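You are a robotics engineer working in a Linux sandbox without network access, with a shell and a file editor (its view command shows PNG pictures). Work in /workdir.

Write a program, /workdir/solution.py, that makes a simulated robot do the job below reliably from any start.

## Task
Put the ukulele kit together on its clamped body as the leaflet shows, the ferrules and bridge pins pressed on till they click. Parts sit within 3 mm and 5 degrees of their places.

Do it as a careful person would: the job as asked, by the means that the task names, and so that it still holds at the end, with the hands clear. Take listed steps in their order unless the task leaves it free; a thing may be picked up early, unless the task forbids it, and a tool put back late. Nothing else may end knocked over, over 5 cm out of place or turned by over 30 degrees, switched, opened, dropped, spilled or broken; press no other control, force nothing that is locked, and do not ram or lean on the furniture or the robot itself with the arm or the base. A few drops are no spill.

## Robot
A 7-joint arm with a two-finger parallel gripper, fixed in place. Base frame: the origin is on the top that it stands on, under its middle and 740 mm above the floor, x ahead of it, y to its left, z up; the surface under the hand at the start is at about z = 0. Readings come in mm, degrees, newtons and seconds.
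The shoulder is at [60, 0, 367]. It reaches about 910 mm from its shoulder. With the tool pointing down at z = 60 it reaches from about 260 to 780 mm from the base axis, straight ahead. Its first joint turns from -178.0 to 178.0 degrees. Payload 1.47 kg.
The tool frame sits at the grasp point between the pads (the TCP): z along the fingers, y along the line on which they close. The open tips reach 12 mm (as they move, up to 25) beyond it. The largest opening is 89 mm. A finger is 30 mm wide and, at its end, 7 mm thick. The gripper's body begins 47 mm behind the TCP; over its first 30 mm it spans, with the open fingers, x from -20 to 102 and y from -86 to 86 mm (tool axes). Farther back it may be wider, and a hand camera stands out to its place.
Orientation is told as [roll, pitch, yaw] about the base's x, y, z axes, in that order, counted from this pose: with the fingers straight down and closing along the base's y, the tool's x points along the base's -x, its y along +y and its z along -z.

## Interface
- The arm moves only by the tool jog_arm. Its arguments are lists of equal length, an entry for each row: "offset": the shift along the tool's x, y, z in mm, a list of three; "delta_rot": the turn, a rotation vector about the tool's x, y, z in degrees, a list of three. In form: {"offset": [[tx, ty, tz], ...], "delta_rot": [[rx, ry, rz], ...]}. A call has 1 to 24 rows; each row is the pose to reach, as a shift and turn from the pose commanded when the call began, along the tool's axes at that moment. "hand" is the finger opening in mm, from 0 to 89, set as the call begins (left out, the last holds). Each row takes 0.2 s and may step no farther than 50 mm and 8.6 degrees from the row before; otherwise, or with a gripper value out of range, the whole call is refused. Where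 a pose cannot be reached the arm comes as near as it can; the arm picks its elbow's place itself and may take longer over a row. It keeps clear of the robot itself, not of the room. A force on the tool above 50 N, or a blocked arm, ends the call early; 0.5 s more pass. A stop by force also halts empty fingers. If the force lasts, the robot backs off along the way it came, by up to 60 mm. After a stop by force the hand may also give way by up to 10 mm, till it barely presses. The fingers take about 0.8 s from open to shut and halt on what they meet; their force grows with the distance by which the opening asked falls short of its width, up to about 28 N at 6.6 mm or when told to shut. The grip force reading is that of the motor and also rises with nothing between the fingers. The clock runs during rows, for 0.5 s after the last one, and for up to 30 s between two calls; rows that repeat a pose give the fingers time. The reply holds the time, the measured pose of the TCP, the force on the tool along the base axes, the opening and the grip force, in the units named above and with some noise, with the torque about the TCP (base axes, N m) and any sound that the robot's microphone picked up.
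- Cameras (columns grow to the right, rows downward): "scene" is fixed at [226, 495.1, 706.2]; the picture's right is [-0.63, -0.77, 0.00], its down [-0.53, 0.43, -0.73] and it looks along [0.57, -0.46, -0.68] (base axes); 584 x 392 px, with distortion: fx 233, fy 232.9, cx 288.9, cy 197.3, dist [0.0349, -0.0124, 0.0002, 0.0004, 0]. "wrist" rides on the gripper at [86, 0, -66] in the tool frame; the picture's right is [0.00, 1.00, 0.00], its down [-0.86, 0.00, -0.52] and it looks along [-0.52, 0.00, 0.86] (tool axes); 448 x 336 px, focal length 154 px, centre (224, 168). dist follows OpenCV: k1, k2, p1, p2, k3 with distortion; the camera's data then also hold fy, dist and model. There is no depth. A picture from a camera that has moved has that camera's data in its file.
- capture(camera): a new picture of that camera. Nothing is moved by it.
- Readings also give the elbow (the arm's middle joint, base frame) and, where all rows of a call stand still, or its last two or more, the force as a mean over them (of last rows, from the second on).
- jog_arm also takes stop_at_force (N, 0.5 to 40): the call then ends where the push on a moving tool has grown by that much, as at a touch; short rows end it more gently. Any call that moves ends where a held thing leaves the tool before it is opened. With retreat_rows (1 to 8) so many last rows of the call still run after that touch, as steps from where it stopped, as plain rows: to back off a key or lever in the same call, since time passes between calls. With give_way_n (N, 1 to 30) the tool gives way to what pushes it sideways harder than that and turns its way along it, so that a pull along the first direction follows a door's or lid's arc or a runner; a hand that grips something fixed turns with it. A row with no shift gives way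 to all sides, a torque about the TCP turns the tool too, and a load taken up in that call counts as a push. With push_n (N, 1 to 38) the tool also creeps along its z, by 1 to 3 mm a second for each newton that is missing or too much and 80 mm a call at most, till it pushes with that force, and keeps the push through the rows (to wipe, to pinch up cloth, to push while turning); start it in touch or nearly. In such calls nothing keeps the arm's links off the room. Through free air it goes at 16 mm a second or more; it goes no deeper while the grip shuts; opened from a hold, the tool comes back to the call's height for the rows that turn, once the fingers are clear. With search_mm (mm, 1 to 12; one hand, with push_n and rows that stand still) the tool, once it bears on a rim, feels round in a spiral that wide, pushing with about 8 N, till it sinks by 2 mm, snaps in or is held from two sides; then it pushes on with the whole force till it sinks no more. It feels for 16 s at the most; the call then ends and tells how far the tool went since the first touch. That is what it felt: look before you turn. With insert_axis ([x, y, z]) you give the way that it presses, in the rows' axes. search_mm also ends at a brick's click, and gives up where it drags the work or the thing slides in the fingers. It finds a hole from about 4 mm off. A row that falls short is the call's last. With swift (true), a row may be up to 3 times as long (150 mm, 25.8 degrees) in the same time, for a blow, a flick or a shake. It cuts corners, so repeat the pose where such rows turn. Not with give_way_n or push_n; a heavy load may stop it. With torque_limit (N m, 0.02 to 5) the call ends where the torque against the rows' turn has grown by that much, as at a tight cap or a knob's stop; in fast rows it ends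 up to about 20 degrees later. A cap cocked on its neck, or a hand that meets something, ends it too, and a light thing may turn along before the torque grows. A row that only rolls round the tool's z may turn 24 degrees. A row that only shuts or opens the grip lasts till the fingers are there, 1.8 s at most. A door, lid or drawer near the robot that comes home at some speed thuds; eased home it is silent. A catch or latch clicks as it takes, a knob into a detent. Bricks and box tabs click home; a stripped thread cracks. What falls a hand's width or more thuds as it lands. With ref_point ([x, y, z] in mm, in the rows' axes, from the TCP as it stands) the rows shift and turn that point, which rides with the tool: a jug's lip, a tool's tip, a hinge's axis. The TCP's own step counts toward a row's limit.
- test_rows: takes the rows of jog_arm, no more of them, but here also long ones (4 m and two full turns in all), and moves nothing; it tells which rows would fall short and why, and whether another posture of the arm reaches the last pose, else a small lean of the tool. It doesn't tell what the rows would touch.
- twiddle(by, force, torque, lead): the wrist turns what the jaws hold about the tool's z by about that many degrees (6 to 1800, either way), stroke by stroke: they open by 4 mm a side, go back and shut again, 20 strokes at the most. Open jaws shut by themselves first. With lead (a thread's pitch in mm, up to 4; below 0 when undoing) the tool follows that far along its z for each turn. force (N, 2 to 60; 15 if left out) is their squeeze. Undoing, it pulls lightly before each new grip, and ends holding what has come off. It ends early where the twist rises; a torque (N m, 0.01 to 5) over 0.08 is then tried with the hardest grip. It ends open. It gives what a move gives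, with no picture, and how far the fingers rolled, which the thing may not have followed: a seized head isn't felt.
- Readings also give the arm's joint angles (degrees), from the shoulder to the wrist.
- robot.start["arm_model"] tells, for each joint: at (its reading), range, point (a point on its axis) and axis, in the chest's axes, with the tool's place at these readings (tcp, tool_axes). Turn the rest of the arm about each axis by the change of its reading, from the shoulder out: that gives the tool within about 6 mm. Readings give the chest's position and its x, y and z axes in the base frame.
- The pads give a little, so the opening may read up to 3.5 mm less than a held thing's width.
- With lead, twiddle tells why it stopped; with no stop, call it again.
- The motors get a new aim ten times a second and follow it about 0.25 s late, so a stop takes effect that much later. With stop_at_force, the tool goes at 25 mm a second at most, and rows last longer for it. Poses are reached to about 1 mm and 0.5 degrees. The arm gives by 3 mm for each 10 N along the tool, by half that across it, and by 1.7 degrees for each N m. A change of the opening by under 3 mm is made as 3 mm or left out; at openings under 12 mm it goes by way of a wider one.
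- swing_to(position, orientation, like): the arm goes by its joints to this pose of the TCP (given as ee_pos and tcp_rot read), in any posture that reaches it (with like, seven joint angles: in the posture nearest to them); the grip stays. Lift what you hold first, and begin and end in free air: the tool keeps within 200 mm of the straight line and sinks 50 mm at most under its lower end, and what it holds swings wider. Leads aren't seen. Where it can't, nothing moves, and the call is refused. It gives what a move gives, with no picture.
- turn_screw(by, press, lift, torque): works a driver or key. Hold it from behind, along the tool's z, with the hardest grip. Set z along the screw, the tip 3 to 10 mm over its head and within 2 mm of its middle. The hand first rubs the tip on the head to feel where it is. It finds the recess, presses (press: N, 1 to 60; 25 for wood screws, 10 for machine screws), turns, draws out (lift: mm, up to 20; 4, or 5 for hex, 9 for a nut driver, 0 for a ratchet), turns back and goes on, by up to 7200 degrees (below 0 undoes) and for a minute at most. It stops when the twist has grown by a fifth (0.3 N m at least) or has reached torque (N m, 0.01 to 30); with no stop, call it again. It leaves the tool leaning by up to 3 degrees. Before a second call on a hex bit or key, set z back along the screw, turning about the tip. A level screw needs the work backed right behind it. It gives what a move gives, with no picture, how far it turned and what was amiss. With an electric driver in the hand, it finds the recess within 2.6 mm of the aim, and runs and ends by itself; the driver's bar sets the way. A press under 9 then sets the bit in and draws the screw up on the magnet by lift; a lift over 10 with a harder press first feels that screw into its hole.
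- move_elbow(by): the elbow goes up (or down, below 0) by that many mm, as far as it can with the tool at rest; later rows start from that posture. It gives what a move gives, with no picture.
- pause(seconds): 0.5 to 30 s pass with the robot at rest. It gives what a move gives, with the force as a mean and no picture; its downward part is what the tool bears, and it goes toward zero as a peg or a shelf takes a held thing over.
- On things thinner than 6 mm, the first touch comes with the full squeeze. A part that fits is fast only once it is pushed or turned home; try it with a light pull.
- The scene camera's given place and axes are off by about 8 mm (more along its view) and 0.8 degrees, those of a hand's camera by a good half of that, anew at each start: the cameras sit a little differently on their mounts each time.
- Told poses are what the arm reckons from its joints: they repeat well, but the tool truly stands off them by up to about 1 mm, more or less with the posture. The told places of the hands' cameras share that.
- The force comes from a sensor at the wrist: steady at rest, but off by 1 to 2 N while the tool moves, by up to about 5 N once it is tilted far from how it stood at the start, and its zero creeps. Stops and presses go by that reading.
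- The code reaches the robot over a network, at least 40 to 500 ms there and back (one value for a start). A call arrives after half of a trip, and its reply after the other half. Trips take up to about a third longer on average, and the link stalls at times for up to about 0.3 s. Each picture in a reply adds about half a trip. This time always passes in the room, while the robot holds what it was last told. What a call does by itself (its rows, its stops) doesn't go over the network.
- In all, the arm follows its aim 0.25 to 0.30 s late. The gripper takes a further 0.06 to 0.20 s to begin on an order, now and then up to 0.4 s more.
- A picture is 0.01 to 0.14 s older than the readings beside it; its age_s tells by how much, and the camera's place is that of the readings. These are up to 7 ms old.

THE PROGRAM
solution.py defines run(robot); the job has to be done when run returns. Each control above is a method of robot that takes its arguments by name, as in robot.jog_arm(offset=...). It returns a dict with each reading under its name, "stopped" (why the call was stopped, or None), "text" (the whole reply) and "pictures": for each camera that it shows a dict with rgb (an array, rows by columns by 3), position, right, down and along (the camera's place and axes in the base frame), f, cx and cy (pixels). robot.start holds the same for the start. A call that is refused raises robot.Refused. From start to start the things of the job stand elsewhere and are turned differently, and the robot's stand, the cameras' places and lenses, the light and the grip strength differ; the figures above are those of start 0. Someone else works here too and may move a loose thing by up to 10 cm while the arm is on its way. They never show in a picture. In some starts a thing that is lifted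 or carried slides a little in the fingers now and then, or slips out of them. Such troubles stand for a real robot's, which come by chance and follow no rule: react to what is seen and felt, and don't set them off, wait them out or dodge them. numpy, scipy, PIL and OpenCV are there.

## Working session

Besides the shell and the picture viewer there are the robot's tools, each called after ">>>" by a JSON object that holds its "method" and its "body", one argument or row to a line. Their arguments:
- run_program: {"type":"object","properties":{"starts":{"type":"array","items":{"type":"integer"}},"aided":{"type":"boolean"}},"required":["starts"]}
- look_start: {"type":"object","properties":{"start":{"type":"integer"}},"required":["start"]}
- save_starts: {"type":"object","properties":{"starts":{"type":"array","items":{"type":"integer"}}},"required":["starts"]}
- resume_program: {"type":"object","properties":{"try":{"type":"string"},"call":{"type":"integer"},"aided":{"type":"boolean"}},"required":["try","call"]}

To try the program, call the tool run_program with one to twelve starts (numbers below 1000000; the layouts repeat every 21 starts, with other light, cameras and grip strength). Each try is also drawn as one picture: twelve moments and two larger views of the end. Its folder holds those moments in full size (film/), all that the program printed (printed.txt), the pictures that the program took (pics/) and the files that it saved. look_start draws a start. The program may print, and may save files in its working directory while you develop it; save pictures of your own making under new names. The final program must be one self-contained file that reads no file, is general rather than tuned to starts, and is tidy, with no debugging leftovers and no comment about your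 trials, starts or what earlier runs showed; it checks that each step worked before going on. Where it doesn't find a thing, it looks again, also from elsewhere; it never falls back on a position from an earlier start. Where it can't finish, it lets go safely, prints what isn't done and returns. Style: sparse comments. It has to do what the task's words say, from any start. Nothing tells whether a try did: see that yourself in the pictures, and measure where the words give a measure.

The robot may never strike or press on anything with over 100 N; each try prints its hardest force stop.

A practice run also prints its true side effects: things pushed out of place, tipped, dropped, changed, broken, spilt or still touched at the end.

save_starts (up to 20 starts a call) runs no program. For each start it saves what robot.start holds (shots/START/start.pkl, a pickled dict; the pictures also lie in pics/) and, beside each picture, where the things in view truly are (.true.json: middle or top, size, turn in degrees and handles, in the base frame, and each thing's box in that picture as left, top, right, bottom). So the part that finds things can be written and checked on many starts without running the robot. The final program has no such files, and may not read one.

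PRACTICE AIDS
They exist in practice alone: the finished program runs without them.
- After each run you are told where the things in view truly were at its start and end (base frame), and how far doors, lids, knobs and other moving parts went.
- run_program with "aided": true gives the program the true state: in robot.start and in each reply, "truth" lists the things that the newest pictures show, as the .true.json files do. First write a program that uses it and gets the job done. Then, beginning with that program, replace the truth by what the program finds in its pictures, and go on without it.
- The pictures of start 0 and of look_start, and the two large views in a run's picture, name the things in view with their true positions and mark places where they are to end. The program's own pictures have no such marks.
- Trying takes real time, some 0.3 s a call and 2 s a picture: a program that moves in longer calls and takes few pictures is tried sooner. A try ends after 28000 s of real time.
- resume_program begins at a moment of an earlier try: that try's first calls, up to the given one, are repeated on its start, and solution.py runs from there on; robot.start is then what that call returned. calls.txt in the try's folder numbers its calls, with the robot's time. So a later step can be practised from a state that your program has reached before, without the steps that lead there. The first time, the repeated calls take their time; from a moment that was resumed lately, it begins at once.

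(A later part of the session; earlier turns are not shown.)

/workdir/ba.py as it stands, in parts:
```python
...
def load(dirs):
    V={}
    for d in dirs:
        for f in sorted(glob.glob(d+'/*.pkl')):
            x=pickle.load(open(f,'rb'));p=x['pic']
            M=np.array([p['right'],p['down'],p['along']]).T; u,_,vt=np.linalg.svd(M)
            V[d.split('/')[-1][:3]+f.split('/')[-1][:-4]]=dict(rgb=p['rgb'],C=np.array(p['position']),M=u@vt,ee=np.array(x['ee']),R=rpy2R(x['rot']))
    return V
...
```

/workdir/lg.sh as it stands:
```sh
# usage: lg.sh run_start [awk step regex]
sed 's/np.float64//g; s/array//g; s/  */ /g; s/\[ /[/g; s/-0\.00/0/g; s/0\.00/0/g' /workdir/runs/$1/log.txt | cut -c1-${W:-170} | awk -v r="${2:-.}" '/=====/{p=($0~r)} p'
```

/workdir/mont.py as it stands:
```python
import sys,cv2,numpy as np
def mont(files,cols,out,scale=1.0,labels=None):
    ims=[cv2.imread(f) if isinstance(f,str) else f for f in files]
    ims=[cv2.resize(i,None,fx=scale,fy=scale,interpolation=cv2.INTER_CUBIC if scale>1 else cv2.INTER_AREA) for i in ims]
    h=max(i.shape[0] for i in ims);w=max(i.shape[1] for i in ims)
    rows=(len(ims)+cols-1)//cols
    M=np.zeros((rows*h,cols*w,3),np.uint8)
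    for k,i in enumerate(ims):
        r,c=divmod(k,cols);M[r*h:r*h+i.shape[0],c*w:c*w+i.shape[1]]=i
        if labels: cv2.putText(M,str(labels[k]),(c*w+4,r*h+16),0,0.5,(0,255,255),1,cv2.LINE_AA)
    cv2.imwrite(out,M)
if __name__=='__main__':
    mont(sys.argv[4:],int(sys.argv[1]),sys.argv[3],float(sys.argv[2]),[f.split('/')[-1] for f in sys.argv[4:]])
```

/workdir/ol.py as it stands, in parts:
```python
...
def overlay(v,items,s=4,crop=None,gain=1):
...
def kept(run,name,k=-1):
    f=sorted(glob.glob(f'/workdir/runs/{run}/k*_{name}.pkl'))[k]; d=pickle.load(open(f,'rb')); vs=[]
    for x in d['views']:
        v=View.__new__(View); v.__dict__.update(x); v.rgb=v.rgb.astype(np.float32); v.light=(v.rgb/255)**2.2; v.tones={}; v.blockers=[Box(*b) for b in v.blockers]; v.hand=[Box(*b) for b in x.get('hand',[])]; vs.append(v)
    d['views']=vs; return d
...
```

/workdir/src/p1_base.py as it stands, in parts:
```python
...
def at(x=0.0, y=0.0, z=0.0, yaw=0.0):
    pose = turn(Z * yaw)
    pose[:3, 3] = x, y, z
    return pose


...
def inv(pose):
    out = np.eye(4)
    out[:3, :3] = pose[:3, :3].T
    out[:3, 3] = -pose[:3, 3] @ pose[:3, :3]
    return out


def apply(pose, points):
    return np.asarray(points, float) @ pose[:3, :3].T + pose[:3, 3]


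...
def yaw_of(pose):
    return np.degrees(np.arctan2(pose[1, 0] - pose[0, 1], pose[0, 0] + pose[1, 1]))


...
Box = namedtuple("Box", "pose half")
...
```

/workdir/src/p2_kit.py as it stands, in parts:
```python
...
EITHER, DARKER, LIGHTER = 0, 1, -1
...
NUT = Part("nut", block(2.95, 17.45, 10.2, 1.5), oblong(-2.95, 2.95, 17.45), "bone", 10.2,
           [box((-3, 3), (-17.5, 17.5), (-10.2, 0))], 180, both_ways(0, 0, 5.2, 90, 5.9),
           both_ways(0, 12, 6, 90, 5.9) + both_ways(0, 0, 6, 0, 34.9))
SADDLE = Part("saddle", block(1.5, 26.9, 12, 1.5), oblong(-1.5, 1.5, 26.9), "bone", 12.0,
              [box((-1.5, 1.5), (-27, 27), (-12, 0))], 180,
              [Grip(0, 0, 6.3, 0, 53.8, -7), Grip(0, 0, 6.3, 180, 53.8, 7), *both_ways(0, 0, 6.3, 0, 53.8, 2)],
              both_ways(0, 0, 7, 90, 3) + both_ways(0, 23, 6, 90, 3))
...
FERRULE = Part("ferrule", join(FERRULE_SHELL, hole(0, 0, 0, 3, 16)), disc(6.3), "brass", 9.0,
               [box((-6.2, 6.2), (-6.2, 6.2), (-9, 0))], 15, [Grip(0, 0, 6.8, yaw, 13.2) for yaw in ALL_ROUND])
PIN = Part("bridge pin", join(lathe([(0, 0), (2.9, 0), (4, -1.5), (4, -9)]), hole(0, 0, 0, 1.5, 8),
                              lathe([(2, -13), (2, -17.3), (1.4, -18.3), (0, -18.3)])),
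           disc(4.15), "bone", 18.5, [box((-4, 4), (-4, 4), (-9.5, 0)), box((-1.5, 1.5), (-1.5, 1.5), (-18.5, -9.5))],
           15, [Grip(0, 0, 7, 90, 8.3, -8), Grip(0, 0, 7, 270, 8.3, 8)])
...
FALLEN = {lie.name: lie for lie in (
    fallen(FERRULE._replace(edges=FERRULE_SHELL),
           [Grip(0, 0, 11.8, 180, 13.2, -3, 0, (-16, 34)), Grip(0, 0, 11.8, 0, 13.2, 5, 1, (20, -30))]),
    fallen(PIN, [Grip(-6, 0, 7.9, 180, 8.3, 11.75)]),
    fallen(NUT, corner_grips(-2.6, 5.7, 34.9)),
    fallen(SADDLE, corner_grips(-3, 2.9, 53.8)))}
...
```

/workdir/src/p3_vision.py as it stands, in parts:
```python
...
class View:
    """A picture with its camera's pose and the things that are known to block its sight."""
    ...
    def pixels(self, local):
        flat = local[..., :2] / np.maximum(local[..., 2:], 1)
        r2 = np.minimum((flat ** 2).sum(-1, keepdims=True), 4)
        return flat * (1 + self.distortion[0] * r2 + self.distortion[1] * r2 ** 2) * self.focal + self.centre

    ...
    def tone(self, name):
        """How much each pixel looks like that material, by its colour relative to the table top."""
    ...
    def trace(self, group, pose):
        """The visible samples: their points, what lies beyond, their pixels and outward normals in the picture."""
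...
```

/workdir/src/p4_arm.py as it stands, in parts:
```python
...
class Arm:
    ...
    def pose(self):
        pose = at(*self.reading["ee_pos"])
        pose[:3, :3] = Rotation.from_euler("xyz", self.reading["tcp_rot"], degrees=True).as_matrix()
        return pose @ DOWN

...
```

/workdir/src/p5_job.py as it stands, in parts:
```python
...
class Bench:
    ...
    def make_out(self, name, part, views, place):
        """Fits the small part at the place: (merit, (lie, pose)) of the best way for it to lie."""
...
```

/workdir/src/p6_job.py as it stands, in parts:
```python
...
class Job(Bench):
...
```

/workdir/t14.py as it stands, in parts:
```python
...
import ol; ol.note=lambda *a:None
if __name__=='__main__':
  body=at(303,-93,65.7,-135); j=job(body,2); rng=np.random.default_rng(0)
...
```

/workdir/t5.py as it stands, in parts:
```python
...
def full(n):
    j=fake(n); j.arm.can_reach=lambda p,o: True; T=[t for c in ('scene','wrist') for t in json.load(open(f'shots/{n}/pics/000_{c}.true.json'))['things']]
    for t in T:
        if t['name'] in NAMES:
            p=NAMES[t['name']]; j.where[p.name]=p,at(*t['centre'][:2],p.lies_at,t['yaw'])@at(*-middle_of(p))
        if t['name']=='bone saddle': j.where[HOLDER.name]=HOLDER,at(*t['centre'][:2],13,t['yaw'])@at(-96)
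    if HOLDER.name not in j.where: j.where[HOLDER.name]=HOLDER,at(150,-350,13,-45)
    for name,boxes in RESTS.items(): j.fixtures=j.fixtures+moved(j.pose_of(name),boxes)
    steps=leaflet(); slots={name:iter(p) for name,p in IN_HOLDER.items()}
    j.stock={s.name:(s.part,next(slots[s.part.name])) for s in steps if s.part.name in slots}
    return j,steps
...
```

```bash
cd /workdir; ls runs/038_start0 | grep -v pkl; for s in 2 5 7 14; do echo "#### $s"; grep calibrated runs/038_start$s/log.txt | cut -c1-150; W=150 sh lg.sh 038_start$s '= bridge [0-9]' | grep -v '^ push\|^down\|^settled\|^closed\|^at ' | head -30; done
```

```text
calls.txt
film
film.png
log.txt
pics
printed.txt
solution.py
#### 2
calibrated 1.0 [-6.95 -1.16 -0.59  0.01 -0.15  0.11] [280.49 148.41  65.81] -90.15
===== bridge 579.7
spot bridge ((1.8), ([112.30, 544.88, 9.54]), 1, 0)
choose 0.04 (0, 0, 7.5, 90, 29.5, 0, 0, None) 0 [85.00 547.00 27.00 187.00 0 0] [11.00 224.00 93.00 169.00 0 0] 
source 0.99 0.96 356 [-0.29 -0.20 -0.23 0 0 -0.15] [112.01 544.67 9.31]
DEV drop carry [274.30 389.30 133.50]
TROUBLE it slipped out of the fingers
spot bridge 0
spot bridge ((1.22), ([272.93, 385.25, 79.28]), -28, 0)
spot bridge ((1.23), ([273.52, 386.17, 80.32]), -28, 0)
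 straighten 0 [49.00 -41.00 -45.00 136.00 -24.00 78.00 -94.00] [-6.00 -27.00 -2.00 137.00 4.00 72.00 -121.00]
spot bridge ((1.18), ([92.42, 3.60, 9.08]), 0, 0)
 unwind [67.6, -15.0, -0.1, 123.9, -0.1, 71.2, 0.0] [213.40 369.10 379.40]
 straighten 0 [30 -36.00 -38.00 174.00 -20 70 16.00] [-3.00 -30 2.00 174.00 1.00 66.00 -1.00]
spot bridge 0
spot bridge ((1.23), ([152.44, 27.12, 79.76]), -148, 39)
spot bridge ((1.29), ([65.17, 180.04, 9.49]), 0, 39)
spot bridge ((1.3), ([91.85, -3.92, 9.21]), 179, 0)
 straighten 0 [45.00 -27.00 44.00 148.00 25.00 42.00 -10] [90 -20 -1.00 149.00 -4.00 39.00 12.00]
spot bridge ((1.3), ([91.85, -3.92, 9.21]), 179, 0)
spot bridge ((1.3), ([91.85, -3.92, 9.21]), 179, 0)
 straighten 0 [48.00 -7.00 -42.00 135.00 -13.00 39.00 27.00] [3.00 -5.00 3.00 136.00 -6.00 38.00 21.00]
 straighten 0 [-22.00 -65.00 -36.00 166.00 -44.00 73.00 73.00] [-22.00 -65.00 -36.00 166.00 -44.00 73.00 73.00]
spot bridge ((1.3), ([91.85, -3.92, 9.21]), 179, 0)
spot bridge ((1.3), ([91.85, -3.92, 9.21]), 179, 0)
TROUBLE the bridge cannot be reached
 straighten 0 [11.00 -52.00 -62.00 173.00 -37.00 80 36.00] [-46.00 -33.00 10 175.00 7.00 68.00 -2.00]
spot bridge 0
spot bridge ((1.07), ([128.31, 102.37, 57.13]), -180, 49)
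 straighten 0 [14.00 -37.00 39.00 161.00 13.00 79.00 -25.00] [46.00 -30 6.00 161.00 -2.00 78.00 -8.00]
spot bridge ((1.08), ([68.85, 210.52, 10.54]), 180, 39)
#### 5
calibrated 1.0 [-0.51 -3.97  0.34  0.13  0.11 -0.49] [ 348.10 -280.30   65.89] 179.83
===== bridge 815.0
spot bridge ((1.84), ([718.18, -84.57, 9.06]), -53, 0)
choose 0.19 (0, 0, 7.5, 90, 29.5, 0, 0, None) 0 [-7.00 664.00 27.00 224.00 0 0] [-57.00 333.00 93.00 147.00 0 0] 
source 0.98 0.96 356 [-0.27 -0.23 0.23 0 0 -0.07] [717.83 -84.49 9.29]
DEV drop carry [717.40 -84.90 103.40]
TROUBLE it slipped out of the fingers
spot bridge 0
spot bridge 0
spot bridge ((0.95), ([550.96, -301.04, 17.85]), 91, 30)
spot bridge ((1.25), ([-202.11, -447.47, 15.35]), -13, 28)
spot bridge 0
spot bridge 0
 straighten 0 [-80 24.00 -62.00 111.00 40 66.00 60] [-131.00 13.00 -4.00 113.00 19.00 57.00 74.00]
spot bridge 0
 straighten 0 [-65.00 -79.00 50 162.00 40 83.00 49.00] [-10 -51.00 3.00 165.00 -10 67.00 97.00]
spot bridge ((1.25), ([-202.11, -447.47, 15.35]), -13, 28)
spot bridge ((1.25), ([-202.11, -447.47, 15.35]), -13, 28)
spot bridge ((1.25), ([-202.11, -447.47, 15.35]), -13, 28)
spot bridge 0
spot bridge 0
 straighten 0 [-78.00 38.00 -35.00 118.00 -17.00 32.00 -73.00] [-88.00 35.00 -25.00 117.00 -29.00 34.00 -65.00]
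face False 0.08 252 [-201.68 -447.44 16.09] 0.0
choose 1.21 (0, 0, 7.5, 270, 29.5, 0, 0, None) 0 [-121.00 526.00 32.00 198.00 -15.00 -27.00] [-57.00 335.00 94.00 327.00 0 -4.00] 
source 0.19 -0.04 268 [-0.05 -0.01 0.81 -23.70 14.30 -1.64] [-202.41 -447.73 16.04]
TROUBLE the bridge is not where it was
spot bridge 0
spot bridge 0
 straighten 0 [-86.00 20 -53.00 112.00 35.00 63.00 64.00] [-131.00 13.00 -4.00 113.00 19.00 57.00 75.00]
spot bridge 0
 !! short ((4.58458846679869), (0.31220832595176606)) [-75.2, 10.1, 58.4, 119.1, -23.5, 60.8, 115.5] [0.40 -0.50 -1.30]
#### 7
calibrated 1.0 [-3.71 -0.56 -6.41  0.10 -0.19 -0.29] [279.50 147.98  65.60] -90.11
===== bridge 1012.7
spot bridge ((1.82), ([182.68, 613.06, 9.36]), 3, 0)
choose 0.06 (0, 0, 7.5, 90, 29.5, 0, 0, None) 0 [79.00 625.00 27.00 194.00 0 0] [11.00 223.00 92.00 169.00 0 0] 
 straighten 20 [42.00 45.00 37.00 107.00 -40 41.00 10] [82.00 37.00 -6.00 110 7.00 33.00 -21.00]
source 0.98 0.96 356 [-0.33 0.13 -0.58 0 0 0.17] [182.34 613.17 8.78]
DEV drop carry [364.00 251.80 132.70]
 !! 1062.9 ['heard: thud'] 35.3 [363.9, 252.9, 132.5]
TROUBLE it slipped out of the fingers
spot bridge 0
spot bridge 0
spot bridge 0
 straighten 0 [40 -53.00 -50 137.00 -30 84.00 -85.00] [-30 -29.00 2.00 139.00 8.00 75.00 -124.00]
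 straighten 0 [35.00 39.00 40 81.00 -13.00 72.00 -106.00] [59.00 33.00 6.00 81.00 9.00 72.00 -119.00]
spot bridge 0
spot bridge 0
spot bridge 0
spot bridge 0
 straighten 0 [-24.00 -61.00 -47.00 163.00 -41.00 61.00 -6.00] [-24.00 -61.00 -47.00 163.00 -41.00 61.00 -6.00]
 straighten 0 [-26.00 -80 -52.00 165.00 -51.00 77.00 3.00] [-26.00 -80 -52.00 165.00 -51.00 77.00 3.00]
spot bridge 0
 straighten 0 [49.00 -50 -54.00 155.00 -40 55.00 -13.00] [-1.00 -31.00 -5.00 158.00 8.00 45.00 -50]
spot bridge ((0.93), ([80.26, 115.75, 9.00]), 10, 43)
spot bridge 0
 straighten 0 [50 -24.00 57.00 162.00 11.00 61.00 -28.00] [93.00 -14.00 10 162.00 -7.00 60 -12.00]
spot bridge ((1.0), ([136.08, 33.04, 66.25]), -20, 44)
spot bridge ((1.25), ([147.12, 72.13, 77.01]), -1, 45)
 straighten 286.28 [46.00 -66.00 -33.00 144.00 -6.00 105.00 -108.00] [7.00 -52.00 -11.00 144.00 8.00 106.00 -138.00]
face False 0.39 214 [146.43 72.45 77.71] 49.92
TROUBLE the bridge cannot be reached
spot bridge 0
#### 14
calibrated 0.99 [ 1.72 -0.33 -9.18  0.20  0.27 -0.48] [ 280.01 -351.63   65.57] -89.95
===== bridge 1029.7
spot bridge ((1.06), ([156.16, 13.41, 8.29]), 148, 0)
spot bridge ((0.97), ([129.55, 10.89, 59.33]), 174, 43)
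spot bridge ((0.93), ([181.10, -212.62, 9.13]), -169, 0)
 straighten 0 [-40 33.00 -39.00 92.00 33.00 55.00 -50] [-74.00 27.00 4.00 94.00 6.00 49.00 -34.00]
 straighten 0 [-67.00 -78.00 44.00 163.00 47.00 101.00 -155.00] [-67.00 -78.00 44.00 163.00 47.00 101.00 -155.00]
spot bridge 0
 straighten 0 [-129.00 -39.00 56.00 168.00 56.00 56.00 -142.00] [-68.00 -26.00 -14.00 173.00 9.00 36.00 -109.00]
spot bridge ((1.15), ([175.80, -223.27, 9.36]), 175, 0)
 straighten 0 [17.00 -35.00 -44.00 174.00 -64.00 63.00 -33.00] [2.00 -30 -28.00 175.00 -57.00 55.00 -38.00]
spot bridge ((1.35), ([171.52, -222.76, 9.21]), 174, 0)
 straighten 0 [-16.00 -46.00 -76.00 161.00 -46.00 52.00 -88.00] [-72.00 -17.00 -10 164.00 12.00 39.00 -131.00]
spot bridge 0
 straighten 0 [-73.00 -24.00 50 168.00 -14.00 41.00 -56.00] [-62.00 -20 37.00 167.00 -23.00 43.00 -49.00]
spot bridge ((1.17), ([175.94, -223.03, 8.94]), 179, 0)
spot bridge ((1.31), ([175.05, -222.89, 8.64]), 178, 0)
 straighten 0 [-122.00 12.00 37.00 164.00 -45.00 9.00 -100] [-77.00 8.00 5.00 166.00 4.00 5.00 -136.00]
face False 0.59 44 [175.76 -224.86 8.33] 0.0
TROUBLE the bridge cannot be reached
spot bridge ((1.08), ([176.64, -223.93, 8.80]), -180, 0)
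 straighten 0 [-75.00 -23.00 52.00 167.00 -14.00 41.00 -55.00] [-64.00 -19.00 39.00 167.00 -23.00 43.00 -48.00]
spot bridge ((1.13), ([176.70, -223.63, 8.63]), -180, 0)
spot bridge ((1.28), ([175.21, -223.50, 8.77]), 178, 0)
 straighten 0 [-75.00 -56.00 37.00 166.00 25.00 58.00 38.00] [-75.00 -56.00 37.00 166.00 25.00 58.00 38.00]
 straighten 0 [-60 -115.00 55.00 153.00 56.00 123.00 60] [-60 -115.00 55.00 153.00 56.00 123.00 60]
spot bridge 0
 straighten 0 [-136.00 -78.00 71.00 132.00 58.00 90 64.00] [-16.00 -11.00 -24.00 137.00 -18.00 60 126.00]
 straighten 0 [-32.00 2.00 -41.00 125.00 -12.00 57.00 114.00] [-53.00 2.00 -20 125.00 -13.00 57.00 115.00]
spot bridge 0
spot bridge 0
```

```bash
cd /workdir; W=170 sh lg.sh 038_start14 'room' | head -30; sed -n 1,20p runs/038_start14/log.txt | cut -c1-170 | sed 's/np.float64//g; s/array//g'; cat runs/038_start14/printed.txt | head -40; ls runs/038_start14 | grep -i bridge | head
```

```text
===== room 62.7
choose 0.54 (55, 0, 5.1, 0, 42.5, 0, 0.0, None) 0 [-74.00 287.00 36.00 163.00 0 0] True 
choose 2.52 (0, 0, 5.2, 0, 53.8, 0, 0.0, None) 120 [39.00 196.00 31.00 174.00 0 -12.00] True 
choose 20.86 (0, 0, 7.5, 0, 84, 0, 3.0, None) 0 [6.00 137.00 17.00 175.00 0 -8.00] True 
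choose 9.61 (0, 0, 7.5, 0, 84, 11, 4.1, None) 0 [5.00 154.00 17.00 175.00 0 -8.00] True 
 straighten 0 [-65.00 -49.00 63.00 161.00 47.00 63.00 -48.00] [4.00 -26.00 -13.00 164.00 -9.00 47.00 -4.00]
 straighten 361.16 [53.00 -69.00 -23.00 146.00 -17.00 107.00 40] [2.00 -60 2.00 147.00 2.00 101.00 2.00]
source 0.86 0.94 160 [-0.12 -0.47 0.18 0 0 0.32] [200.35 14.06 9.03]
at [-0.11 0.08 -0.06 0.20 -0.10 -0.02] [-0.10 -0.30 0.10]
closed 83.2 24.0 [0 -0.20 0.30]
DEV drop carry [257.40 19.30 123.40]
TROUBLE it slipped out of the fingers
 straighten 0 [59.00 -53.00 -77.00 140 -68.00 64.00 62.00] [-1.00 -9.00 -25.00 146.00 -13.00 32.00 24.00]
leaflet 0.98 165 [-167.80 205.07 -64.93 0.04 0.06 -5.12]
spot bridge ((1.06), ([156.45, 13.28, 9.04]), 147, 0)
 straighten 0 [-9.00 -59.00 -37.00 168.00 -3.00 75.00 74.00] [-20 -53.00 -25.00 168.00 8.00 75.00 64.00]
spot bridge ((1.07), ([156.41, 13.40, 8.84]), 148, 0)
spot bridge 0
 straighten 0 [-10 22.00 -55.00 95.00 26.00 70 -65.00] [-59.00 14.00 4.00 96.00 5.00 65.00 -52.00]
 straighten 0 [-67.00 -78.00 44.00 163.00 47.00 101.00 -155.00] [-67.00 -78.00 44.00 163.00 47.00 101.00 -155.00]
spot bridge 0
 straighten 0 [-151.00 -36.00 68.00 137.00 47.00 72.00 -132.00] [-67.00 -12.00 -8.00 140 13.00 54.00 -105.00]
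spot bridge 0
spot bridge 0
 unwind [-56.8, -14.9, -1.7, 123.7, -0.4, 71.2, 0.5] [268.00 -341.90 380]
spot bridge 0
spot bridge 0
spot bridge 0
 straighten 357.22 [64.00 -58.00 -39.00 136.00 -16.00 113.00 -137.00] [10 -40 -6.00 138.00 -1.00 107.00 -173.00]
 !! short ((1.8977591792275503), (3.0016658233828815)) [80.8, -42.7, -106.4, 169.3, -76.3, 48.6, -128.0] [0 0.10 0]
calibrated 0.99 [ 1.72 -0.33 -9.18  0.20  0.27 -0.48] [ 280.01 -351.63   65.57] -89.95
  straighten 0 [ -68.00  -78.00   44.00  163.00   47.00  102.00 -156.00] [ -68.00  -78.00   44.00  163.00   47.00  102.00 -156.00]
spot neck ((1.75), ([ 373.76, -106.64,   45.62]), -91, 0)
spot fretboard ((1.29), ([ 141.32, -222.26,   16.80]), -90, 0)
  straighten 0 [-120.00  -55.00   38.00  160.00   40.00   81.00 -144.00] [ -99.00  -46.00   20.00  162.00   27.00   71.00 -131.00]
spot fretboard ((1.77), ([ 139.43, -221.58,   17.15]), -92, 0)
spot bridge ((1.57), ([200.46,  14.53,   8.84]), 1, 0)
spot rosette ((1.8), ([217.05, 125.72,  11.43]), -87, 0)
spot parts holder ((1.61), ([ 236.36, -655.99,   12.39]), 38, 0)
===== room 62.7
choose 0.54 (55, 0, 5.1, 0, 42.5, 0, 0.0, None) 0 [-74.00 287.00  36.00 163.00  -0.00  -0.00] True 
choose 2.52 (0, 0, 5.2, 0, 53.8, 0, 0.0, None) 120 [ 39.00 196.00  31.00 174.00  -0.00 -12.00] True 
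choose 20.86 (0, 0, 7.5, 0, 84, 0, 3.0, None) 0 [  6.00 137.00  17.00 175.00  -0.00  -8.00] True 
choose 9.61 (0, 0, 7.5, 0, 84, 11, 4.1, None) 0 [  5.00 154.00  17.00 175.00  -0.00  -8.00] True 
  straighten 0 [-65.00 -49.00  63.00 161.00  47.00  63.00 -48.00] [  4.00 -26.00 -13.00 164.00  -9.00  47.00  -4.00]
  straighten 361.16 [ 53.00 -69.00 -23.00 146.00 -17.00 107.00  40.00] [  2.00 -60.00   2.00 147.00   2.00 101.00   2.00]
source 0.86 0.94 160 [-0.12 -0.47  0.18  0.00  0.00  0.32] [200.35  14.06   9.03]
at [-0.11  0.08 -0.06  0.20 -0.10 -0.02] [-0.10 -0.30  0.10]
closed 83.2 24.0 [ 0.00 -0.20  0.30]
DEV drop carry [257.40  19.30 123.40]
fretboard - it slipped out of the fingers
fretboard - the fretboard cannot be reached
fretboard - the fretboard cannot be reached
fretboard - the fretboard cannot be reached
fretboard - the fretboard cannot be reached
FAILED fretboard the fretboard cannot be reached
rosette - it slipped out of the fingers
bridge - the bridge cannot be reached
bridge - the bridge cannot be reached
bridge - the bridge cannot be reached
bridge - the bridge is not where it was
bridge - the bridge cannot be reached
FAILED bridge the bridge cannot be reached
Not done: ferrule 1, ferrule 2, ferrule 3, ferrule 4, bridge pin 3, bridge pin 4.
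k001_bridge_src.pkl
k003_largebridge.pkl
k004_largebridge.pkl
k005_facebridge.pkl
k036_largebridge.pkl
k037_largebridge.pkl
k038_largebridge.pkl
k039_largebridge.pkl
k040_largebridge.pkl
k041_facebridge.pkl
```

```bash
cd /workdir; cat > t2.py <<'E'
from ol import *
def crop(v,p,w=150,h=110,s=3,gain=1.3):
    uv=v.pixels(apply(inv(v.pose),np.array([p],float)))[0]
    return overlay(v,[],s,(uv[0]-w/2,uv[1]-h/2,w,h),gain)
cases=[('2','largebridge',(275,388,80)),('5','largebridge',(717,-84,15)),('7','largebridge',(354,267,15)),('14','largebridge',(156,13,5)),
('14','largefretboard',(168,-286,9)),('16','largefretboard',(486,-227,10)),('17','largefretboard',(338,40,13)),('11','largerosette',(457,-245,14))]
ims=[]
for s,n,p in cases:
    try: d=kept('038_start'+s,n,0)
    except IndexError: d=kept('038_start'+s,n.replace('large','face'),0)
    print(s,n,len(d['views']))
    ims+=[crop(v,p,130,90) for v in (d['views']*2)[:2]]
cv2.imwrite('v/a.png',np.vstack([np.hstack(ims[k:k+4]) for k in range(0,16,4)]))
E
python3 t2.py
```

```text
2 largebridge 2
5 largebridge 2
7 largebridge 2
14 largebridge 2
14 largefretboard 2
16 largefretboard 2
17 largefretboard 2
11 largerosette 2
```

View /workdir/v/a.png

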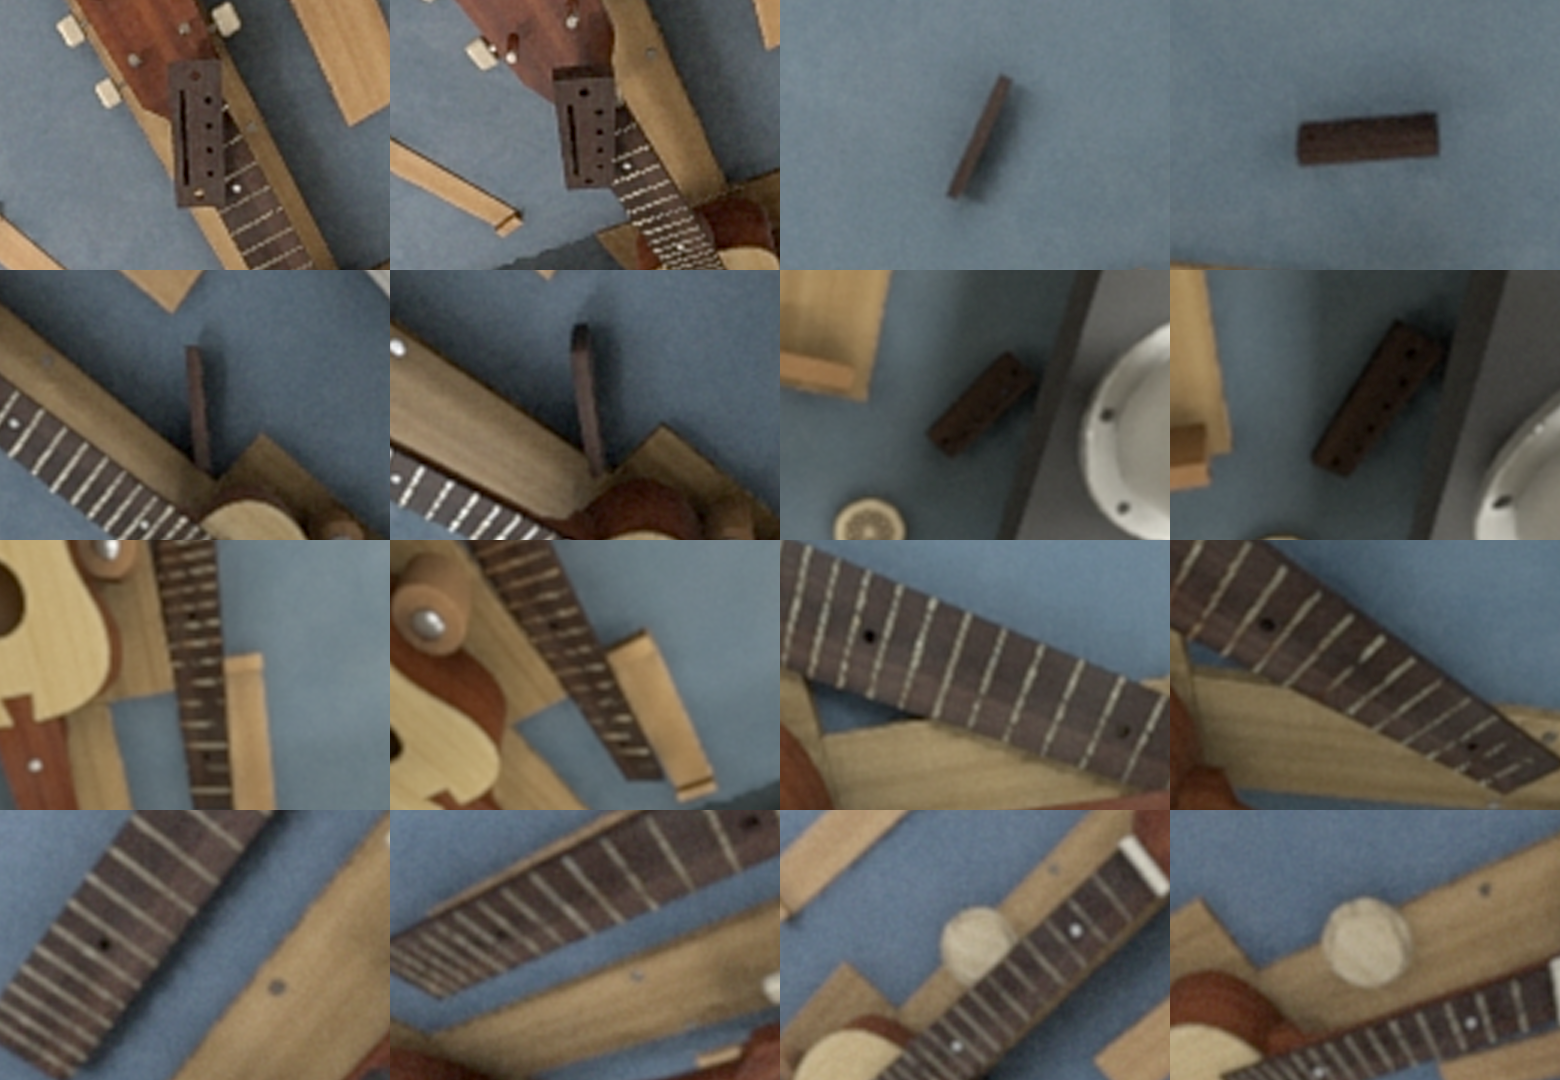

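```bash
cd /workdir; cat > t2.py <<'E'
import glob,pickle,collections
c=collections.Counter()
for f in sorted(glob.glob('runs/*/k*_small*.pkl')):
    d=pickle.load(open(f,'rb'))
    c[f.split('/')[1][:3],f.split('_small')[1][:-4],bool(d.get('truth'))]+=1
r=collections.defaultdict(list)
for k,v in sorted(c.items()): r[k[0]].append(f"{k[1]}{'+' if k[2] else '-'}{v}")
for k,v in r.items(): print(k,*v)
E
python3 t2.py; du -sh runs; df -h . | tail -1
```

```text
018 bridgepin3-23
019 bridgepin1-73 bridgepin2-134 saddle-98
020 bridgepin1-3 bridgepin1+17 bridgepin2+8 ferrule1-8 ferrule1+7 ferrule2-3 ferrule2+8 nut-5 nut+32 saddle+6
022 bridgepin1+4 bridgepin2+4 nut-4 nut+10 saddle+18
023 bridgepin1-3 bridgepin3-15 ferrule1-2 ferrule2-3 ferrule3-10 ferrule4-10 nut-1 saddle-18
025 ferrule1-1
026 bridgepin-17 ferrule-9 nut-2 saddle-24
027 bridgepin-18 nut-20 saddle-43
028 ferrule-48 nut-1 saddle-26
029 bridgepin-13 ferrule-10 nut-1 saddle-4
032 bridgepin-14 ferrule-56 saddle-45
033 ferrule-16
034 ferrule-127 ferrule+38
035 ferrule-26
038 bridgepin-22 bridgepin+32 nut-34 nut+7 saddle-77 saddle+40
13G	runs
/dev/vda        252G   14G   68G  17% /
```

```bash
cd /workdir; for s in 0 2 3 9 11 12 13 14 16 17; do echo "#### $s"; W=190 sh lg.sh 038_start$s '= saddle' | grep 'DEV drop\|TROUBLE\|make out\|^stand\|source' | sed 's/bone saddle/S/; s/bone nut/N/;s/bridge pin/P/g' | head -7; done
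```

```text
#### 0
source 1.0 0.71 497 [-0.06 0.41 -0.34 0 0 -0.06] [193.81 -359.73 13.90]
DEV drop carry [260.30 -233.20 136.80]
TROUBLE it slipped out of the fingers
make out [392.92 -318.48 4.00] 0.49 (True, False, ([392.92, -318.48, 12.00]), -40) []
make out [431.65 -377.63 4.00] 0.4 (False, False, ([431.65, -377.63, 2.99]), -129) []
make out [339.35 -158.21 44.72] 0 None []
make out [131.35 -154.21 11.19] 0 None []
#### 2
#### 3
source 1.0 0.68 511 [0.48 0.27 -0.20 0 0 0.04] [372.76 -244.01 13.08]
DEV drop carry [453.80 -281.70 98.00]
TROUBLE it slipped out of the fingers
make out [452.93 -280.02 20.38] 0.74 (False, False, ([452.93, -280.02, 19.39]), 156) [('S', [453.0, -280.0, 18.0], 35.0, 90)]
source 0.77 0.86 180 [-0.30 -0.18 0 0 0 0.27] [453.28 -279.98 19.40]
make out [370.44 -341.38 4.00] 0.59 (False, False, ([370.44, -341.38, 3.02]), 30) [('S', [370.0, -341.0, 2.0], 30.0, 90)]
make out [370.44 -341.38 4.00] 0.59 (False, False, ([370.44, -341.38, 3.02]), 30) [('S', [370.0, -341.0, 2.0], 30.0, 90)]
#### 9
source 1.0 0.76 512 [0.45 0.33 0.23 0 0 0.05] [169.16 -348.67 13.07]
DEV drop carry [258.50 -232.00 136.10]
TROUBLE it slipped out of the fingers
make out [456.83 -241.78 8.43] 0.8 (False, False, ([456.83, -241.78, 7.43]), 131) []
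TROUBLE the saddle cannot be reached
make out [451.76 -246.09 8.43] 0.83 (False, False, ([451.76, -246.09, 7.43]), 131) []
TROUBLE the saddle cannot be reached
#### 11
source 0.95 0.68 446 [0.14 0.97 0.10 0 0 -0.04] [222.49 106.87 13.36]
DEV drop carry [305.30 -44.20 143.40]
TROUBLE it slipped out of the fingers
make out [369.62 -94.84 44.52] 0 None []
make out [163.62 -74.84 4.00] 0 None []
make out [165.62 -76.84 13.22] 0 None []
make out [395.63 -5.06 4.00] 0.59 (False, False, ([395.63, -5.06, 3.01]), 1) [('S', [396.0, -5.0, 2.0], 3.0, 90)]
#### 12
source 1.0 0.81 497 [-0.40 0 0.11 0 0 0.05] [75.29 -301.32 13.16]
DEV drop carry [228.60 -218.00 137.50]
TROUBLE it slipped out of the fingers
make out [226.27 -221.98 69.70] 0.59 (False, False, ([226.27, -221.98, 68.72]), -106) [('S', [229.0, -222.0, 68.0], 74.0, 90)]
make out [226.27 -221.98 69.70] 0.59 (False, False, ([226.27, -221.98, 68.72]), -106) [('S', [229.0, -222.0, 68.0], 74.0, 90)]
make out [228.97 -221.10 69.70] 0.61 (False, False, ([228.97, -221.10, 68.73]), 74) [('S', [229.0, -222.0, 68.0], 74.0, 90)]
make out [229.09 -221.16 69.70] 0.6 (False, False, ([229.09, -221.16, 68.73]), -106) [('S', [229.0, -222.0, 68.0], 74.0, 90)]
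#### 13
source 1.0 0.8 434 [0.61 0.43 0.22 0 0 -0.02] [236.12 -673.55 13.33]
DEV drop carry [296.80 -557.10 138.00]
TROUBLE it slipped out of the fingers
make out [352.40 -421.34 44.70] 0 None []
make out [312.80 -591.91 13.40] 0.77 (False, False, ([312.80, -591.91, 12.40]), 171) [('S', [314.0, -591.0, 7.0], 90.0, 92)]
source 0.95 0.92 162 [-0.06 -1.70 0 0 0 -0.42] [313.13 -590.24 12.40]
TROUBLE the fingers did not get hold of the saddle
#### 14
#### 16
source 0.98 0.76 500 [0.17 0.04 0.45 0 0 0] [67.55 -380.74 13.19]
DEV drop carry [221.70 -345.10 137.10]
TROUBLE it slipped out of the fingers
make out [218.24 -341.35 69.79] 0.6 (False, False, ([218.24, -341.35, 68.81]), 42) [('S', [218.0, -342.0, 68.0], -155.0, 90)]
make out [328.38 -352.26 44.39] 0 None []
make out [331.65 -487.00 9.92] 0.85 (False, False, ([331.65, -487.00, 8.91]), 91) []
TROUBLE the saddle cannot be reached
#### 17
source 0.97 0.64 498 [0.34 0.16 0.30 0 0 -0.02] [69.60 -383.68 13.17]
DEV drop carry [164.80 -310.60 137.30]
TROUBLE it slipped out of the fingers
make out [178.96 -265.04 78.76] 0 None [('P', [156.0, -249.0, 75.0], -29.0, 0)]
make out [309.26 -418.11 10.42] 0.87 (False, False, ([309.26, -418.11, 9.41]), 140) []
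TROUBLE the saddle cannot be reached
make out [309.16 -417.44 10.42] 0.55 (False, False, ([309.16, -417.44, 9.44]), -39) []
```

```bash
cd /workdir; cat > t17.py <<'E'
# make_out over kept close views with truth
from ol import *
import ol,os,re
ol.note=lambda *a:None
NAMES={'saddle':(SADDLE,'bone saddle'),'nut':(NUT,'bone nut'),'bridgepin':(PIN,'bridge pin'),'ferrule':(FERRULE,'brass')}
def load(f):
    d=pickle.load(open(f,'rb')); vs=[]
    for x in d['views']:
        v=View.__new__(View); v.__dict__.update(x); v.rgb=v.rgb.astype(np.float32); v.light=(v.rgb/255)**2.2; v.tones={}; v.blockers=[Box(*b) for b in v.blockers]; v.hand=[Box(*b) for b in x.get('hand',[])]; vs.append(v)
    d['views']=vs; return d
def bench():
    j=Job.__new__(Job); j.where={}; j.stock={}; j.blanks=[]; return j
def cases(kind,runs=('020','022','034','038')):
    seen=[]
    for f in sorted(glob.glob(f'runs/*/k*_small{kind}*.pkl')):
        if f[5:8] not in runs: continue
        d=load(f); key=(f.split('/')[1],*np.round(d['place']/6))
        if key in seen: continue
        seen.append(key)
        t=[x for x in d.get('truth') or [] if x[0].startswith(NAMES[kind][1]) and np.linalg.norm(np.array(x[1])-d['place'])<16]
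        yield f,d,(t[0] if t else None)
if __name__=='__main__':
    kind=sys.argv[1]; part=NAMES[kind][0]; neg=[]
    for f,d,t in cases(kind):
        m,b=bench().make_out(kind,part,d['views'],d['place'])
        tag=f[5:].replace('_start',':').split('_')[0]
        if t is None:
            if m>0.3: print('   neg',tag,round(m,2),b[0] is part,b[1][:3,3].round())
            neg.append(m); continue
        if not b: print(tag,'none',t[1:]); continue
        c=apply(b[1],b[0].boxes[0].pose[:3,3])
        print(tag,round(m,2),'up' if b[0] is part else 'down',(c-t[1]).round(1),round(yaw_of(b[1])),t[1:])
    print('negatives',len(neg))
E
time python3 t17.py saddle
```

```text
   neg 020:3/k151 0.68 False [  64. -340.    3.]
   neg 020:3/k154 0.71 False [  64. -340.    3.]
   neg 020:5/k144 0.71 False [ -41. -402.    3.]
   neg 020:7/k084 0.74 False [170. 541.   3.]
   neg 020:7/k087 0.67 False [171. 540.   3.]
   neg 022:3/k023 0.58 False [  81. -333.    3.]
   neg 022:3/k027 0.73 False [ 341. -341.    3.]
   neg 022:3/k031 0.73 False [ 342. -341.    3.]
   neg 022:3/k038 0.72 False [ 344. -342.    3.]
   neg 022:5/k026 0.76 False [ -79. -348.    3.]
   neg 022:5/k029 0.78 False [ -79. -348.    3.]
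   neg 022:5/k033 0.63 False [ 497. -191.    3.]
   neg 022:7/k026 0.56 False [138. 553.   3.]
   neg 022:7/k030 0.72 False [403. 262.   3.]
   neg 022:7/k034 0.55 False [403. 263.   3.]
   neg 038:0/k075 0.4 False [ 432. -378.    3.]
   neg 038:0/k080 0.44 True [ 496. -439.   12.]
   neg 038:0/k083 0.58 False [ 396. -322.   10.]
   neg 038:0/k084 0.75 False [ 420. -294.   10.]
   neg 038:0/k085 0.47 True [ 382. -360.   19.]
   neg 038:0/k087 0.41 False [ 321. -147.   44.]
   neg 038:0/k090 0.88 False [ 473. -231.   10.]
   neg 038:0/k091 0.37 False [ 490. -221.   62.]
   neg 038:0/k092 0.34 False [ 480. -231.   44.]
   neg 038:0/k095 0.81 False [ 450. -263.   16.]
038:11/k087 0.59 down [-0.4 -0.1 -0.5] 1 ([396.0, -5.0, 2.0], 3.0, 90)
   neg 038:11/k088 0.87 False [397.  -4.   3.]
   neg 038:11/k097 0.8 True [ 307. -209.   78.]
   neg 038:11/k105 0.36 True [ 210. -368.   25.]
   neg 038:11/k106 0.46 True [ 219. -376.   25.]
   neg 038:11/k107 0.82 False [ 194. -356.    9.]
   neg 038:11/k109 0.39 True [ 182. -355.   78.]
   neg 038:11/k110 0.34 True [ 155. -333.   78.]
   neg 038:11/k113 0.4 True [ 304. -460.   29.]
038:12/k094 0.59 down [-2.7  0.  -0.8] -106 ([229.0, -222.0, 68.0], 74.0, 90)
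   neg 038:12/k098 0.45 True [ 369. -195.   12.]
   neg 038:12/k099 0.4 True [ 368. -194.   12.]
   neg 038:12/k108 0.65 True [ 112. -275.   12.]
038:12/k119 0.57 up [-1.5 -3.9  3.7] 74 ([229.0, -222.0, 68.0], 74.0, 90)
   neg 038:12/k138 0.32 True [232. -32.  12.]
   neg 038:12/k139 0.76 True [297. -26.  78.]
   neg 038:13/k088 0.77 False [ 313. -592.   12.]
038:13/k090 0.89 down [-2.   0.2 -5.5] 172 ([314.0, -591.0, 7.0], 90.0, 92)
038:13/k091 0.86 down [-1.9  0.2 -5.5] 171 ([314.0, -591.0, 7.0], 90.0, 92)
038:16/k056 0.6 down [ 0.2  0.7 -0.7] 42 ([218.0, -342.0, 68.0], -155.0, 90)
   neg 038:16/k058 0.85 False [ 332. -487.    9.]
   neg 038:16/k059 0.81 False [ 373. -486.    3.]
   neg 038:16/k060 0.37 False [ 316. -490.   16.]
   neg 038:16/k062 0.33 True [ 393. -486.   25.]
   neg 038:16/k065 0.89 False [ 332. -488.    9.]
   neg 038:16/k066 0.87 False [ 332. -487.    9.]
   neg 038:17/k088 0.87 False [ 309. -418.    9.]
   neg 038:17/k089 0.51 False [ 309. -417.    9.]
   neg 038:17/k096 0.9 False [ 399. -314.    9.]
   neg 038:17/k097 0.79 False [ 413. -298.   12.]
   neg 038:17/k098 0.77 False [ 389. -326.   12.]
   neg 038:3/k074 0.74 False [ 453. -280.   19.]
038:3/k076 0.59 down [ 0.4 -0.4 -0.5] 30 ([370.0, -341.0, 2.0], 30.0, 90)
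   neg 038:9/k089 0.8 False [ 457. -242.    7.]
   neg 038:9/k090 0.83 False [ 452. -246.    7.]
   neg 038:9/k091 0.83 False [ 451. -246.    7.]
negatives 91
real	2m22.199s
user	2m21.726s
sys	0m0.300s
```

```bash
cd /workdir; cat > t18.py <<'E'
from t17 import *
def tint(v,tone,g): v.light=np.dstack([v.light[...,:3],g*v.tone(tone)]).astype(np.float32)
def sectors(v,group,pose,tone):
    _, beyond, uv, normal = v.trace(group, pose)
    uv, normal = uv[beyond == EITHER], normal[beyond == EITHER]
    if len(uv) < 10: return np.full(4,np.nan)
    inside, outside = (map_coordinates(v.tone(tone), (uv + way * normal).T[::-1], order=1) for way in (-1.2, 2))
    ang=np.arctan2(*normal.T); main=np.angle(np.exp(4j*ang).sum())/4
    k=np.round((ang-main)/(np.pi/2))%4
    return np.array([np.mean((inside-outside)[k==i]) if (k==i).any() else np.nan for i in range(4)])
if __name__=='__main__':
  kind=sys.argv[1]; part=NAMES[kind][0]; want=sys.argv[2].split()
  for w in want:
    r,s,k=re.split('[:/]',w); f=glob.glob(f'runs/{r}_start{s}/{k}_*')[0]; row=w
    for g in (0,0.5):
        d=load(f)
        if g: [tint(v,part.tone,g) for v in d['views']]
        m,b=bench().make_out(kind,part,d['views'],d['place'])
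        if not b: row+=' | none'; continue
        c=apply(b[1],b[0].boxes[0].pose[:3,3])
        S=np.nanmean([sectors(v,b[0].edges,b[1],part.tone) for v in d['views']],axis=0)
        S=np.nanmean([np.sort(sectors(v,b[0].edges,b[1],part.tone)) for v in d['views']],axis=0)
        row+=f" | {m:.2f} {'up' if b[0] is part else 'dn'} {c.round(1)} {round(yaw_of(b[1]))%180} {S}"
    print(row.replace('  ',' '),flush=True)
E
(python3 t18.py saddle "020:3/k151 020:7/k087 022:3/k023 022:5/k033 022:7/k026 022:7/k034 038:11/k087 038:11/k088 038:12/k094 038:12/k119 038:16/k056 038:3/k076 038:3/k074 038:13/k088" > o1 2>/dev/null & python3 t18.py saddle "038:0/k083 038:0/k084 038:0/k090 038:0/k095 038:11/k097 038:11/k107 038:12/k108 038:12/k139 038:16/k058 038:16/k059 038:17/k088 038:17/k097 038:9/k089" > o2 2>/dev/null; wait; cat o1; echo; cat o2)
```

```text
020:3/k151 | 0.68 dn [ 64.1 -340.2  1.5] 178 [0.77 0.96 0.97 0.98] | 0.75 dn [ 64. -340.2  1.5] 178 [0.79 0.96 0.98 0.99]
020:7/k087 | 0.67 dn [170.5 540.  1.5] 175 [0.67 0.89 0.92 0.99] | 0.74 dn [171.1 540.7  1.5] 175 [0.52 0.71 0.93 0.96]
022:3/k023 | 0.58 dn [ 81.2 -333.2  1.5] 161 [0.35 0.73 0.92 0.97] | 0.60 dn [ 81.2 -333.2  1.5] 161 [0.36 0.74 0.92 0.97]
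022:5/k033 | 0.63 dn [ 497.4 -190.5  1.5] 31 [0.74 0.86 0.91 0.98] | 0.85 dn [ 497.8 -190.3  1.5] 30 [0.57 0.8 0.9 0.99]
022:7/k026 | 0.56 dn [138. 552.6  1.5] 139 [0.6 0.89 0.98 0.99] | 0.91 dn [138. 552.3  1.5] 139 [0.79 0.92 0.96 0.99]
022:7/k034 | 0.55 dn [402.6 263.2  1.5] 120 [0.77 0.83 0.88 1. ] | 0.76 dn [403. 263.6  1.5] 120 [0.54 0.79 0.97 0.99]
038:11/k087 | 0.59 dn [395.6 -5.1  1.5] 1 [0.33 0.65 0.91 0.96] | 0.54 dn [395.7 -5.  1.5] 1 [0.36 0.66 0.93 0.96]
038:11/k088 | 0.87 dn [396.6 -4.4  1.5] 1 [0.56 0.75 0.82 0.96] | 0.51 up [402.  -5.1  6. ] 1 [0.  0.06 0.45 0.87]
038:12/k094 | 0.59 dn [ 226.3 -222.  67.2] 74 [0.14 0.27 0.39 0.93] | 0.48 dn [ 226.5 -222.  67.2] 74 [0.16 0.3 0.39 0.93]
038:12/k119 | 0.57 up [ 227.5 -225.9  71.7] 74 [-0.03 0.1  0.42 0.64] | 0.42 up [ 228. -225.5  71.7] 74 [-0.02 0.15 0.54 0.7 ]
038:16/k056 | 0.60 dn [ 218.2 -341.3  67.3] 42 [0.67 0.88 0.9 0.98] | 0.73 dn [ 218.3 -341.5  67.3] 42 [0.67 0.89 0.91 0.96]
038:3/k076 | 0.59 dn [ 370.4 -341.4  1.5] 30 [0.59 0.85 0.93 0.97] | 0.82 dn [ 369.9 -341.5  1.5] 30 [0.74 0.91 0.94 0.99]
038:3/k074 | 0.74 dn [ 452.9 -280.  17.9] 156 [0.76 0.96 0.98 1. ] | 0.77 dn [ 452.9 -280.  17.9] 157 [0.76 0.96 0.98 1. ]
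038:13/k088 | 0.77 dn [ 312.8 -591.9  10.9] 171 [0.  0.76 0.79 0.91] | 0.74 dn [ 312.7 -592.4  10.9] 171 [0.  0.77 0.79 0.96]

038:0/k083 | 0.58 dn [ 396.3 -322.1  8.7] 140 [-0.09 0.07 0.28 0.54] | 0.64 dn [ 396. -321.9  8.7] 140 [-0.08 0.07 0.32 0.74]
038:0/k084 | 0.75 dn [ 419.7 -294.3  8.7] 140 [-0.09 0.09 0.52  nan] | 0.82 dn [ 421. -291.6  8.7] 140 [-0.12 0.14 0.87  nan]
038:0/k090 | 0.88 dn [ 473.5 -231.5  8.7] 140 [0.  0.  0.85 nan] | 0.90 dn [ 473.4 -231.3  8.7] 140 [0.  0.01 0.91 nan]
038:0/k095 | 0.81 dn [ 449.9 -262.8  14.8] 140 [0.  0.  0.83 nan] | 0.82 dn [ 449.5 -262.9  14.8] 140 [0.  0.  0.92 nan]
038:11/k097 | 0.80 up [ 307.4 -208.9  71.9] 31 [0.19 0.41 0.62 0.91] | 0.78 up [ 307.3 -208.7  71.9] 31 [0.39 0.55 0.88 0.99]
038:11/k107 | 0.82 dn [ 193.9 -356.   7.4] 48 [0.  0.  0.77 nan] | none
038:12/k108 | 0.65 up [ 111.5 -275.3  6. ] 55 [-0.  0.48 0.63  nan] | 0.75 dn [ 104. -275.8  1.5] 55 [0.26 0.62 nan nan]
038:12/k139 | 0.76 up [297.2 -26.5 71.7] 114 [0.53 0.78 0.92 0.99] | 0.78 up [296.9 -26.6 71.7] 114 [0.52 0.79 0.92 0.99]
038:16/k058 | 0.85 dn [ 331.7 -487.   7.4] 91 [0.15 0.63 0.9  nan] | none
038:16/k059 | 0.81 dn [ 373.2 -486.5  1.5] 91 [0.62 0.72 0.5  nan] | none
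038:17/k088 | 0.87 dn [ 309.3 -418.1  7.9] 140 [0.  0.65 0.89 nan] | 0.83 dn [ 308.2 -417.2  7.9] 141 [0.06 0.25 0.74 nan]
038:17/k097 | 0.79 dn [ 412.7 -297.9  10.5] 140 [0.  0.06 0.68 nan] | 0.87 dn [ 411.9 -297.2  10.5] 141 [0.  0.14 0.99 nan]
038:9/k089 | 0.80 dn [ 456.8 -241.8  5.9] 131 [0.  0.14 0.68 nan] | 0.81 dn [ 453.7 -241.3  5.9] 132 [0.02 0.07 0.67 nan]
```

```bash
cd /workdir; cat > t2.py <<'E'
from t18 import *
rows=[]
L=FALLEN['saddle']
for w,lie,p in (("038:11/k087",L,at(395.6,-5.1,3,1)),("038:11/k088",L,at(396.6,-4.4,3,1)),("038:12/k094",L,at(229,-221.5,68.7,74)),("022:3/k023",L,at(81.2,-333.2,3,161))):
    r,s,k=re.split('[:/]',w); d=load(glob.glob(f'runs/{r}_start{s}/{k}_*')[0]); a=[];b=[]
    for v in (d['views']*2)[:3]:
        a.append(overlay(v,[(lie.edges,p)],3,(86,70),1.2))
        v.rgb=np.dstack([v.tone('bone')*255]*3); b.append(overlay(v,[(lie.edges,p)],3,(86,70)))
    rows.append(np.hstack(a+b))
cv2.imwrite('v/a.png',np.vstack(rows))
E
python3 t2.py
```

```text
(no output)
```

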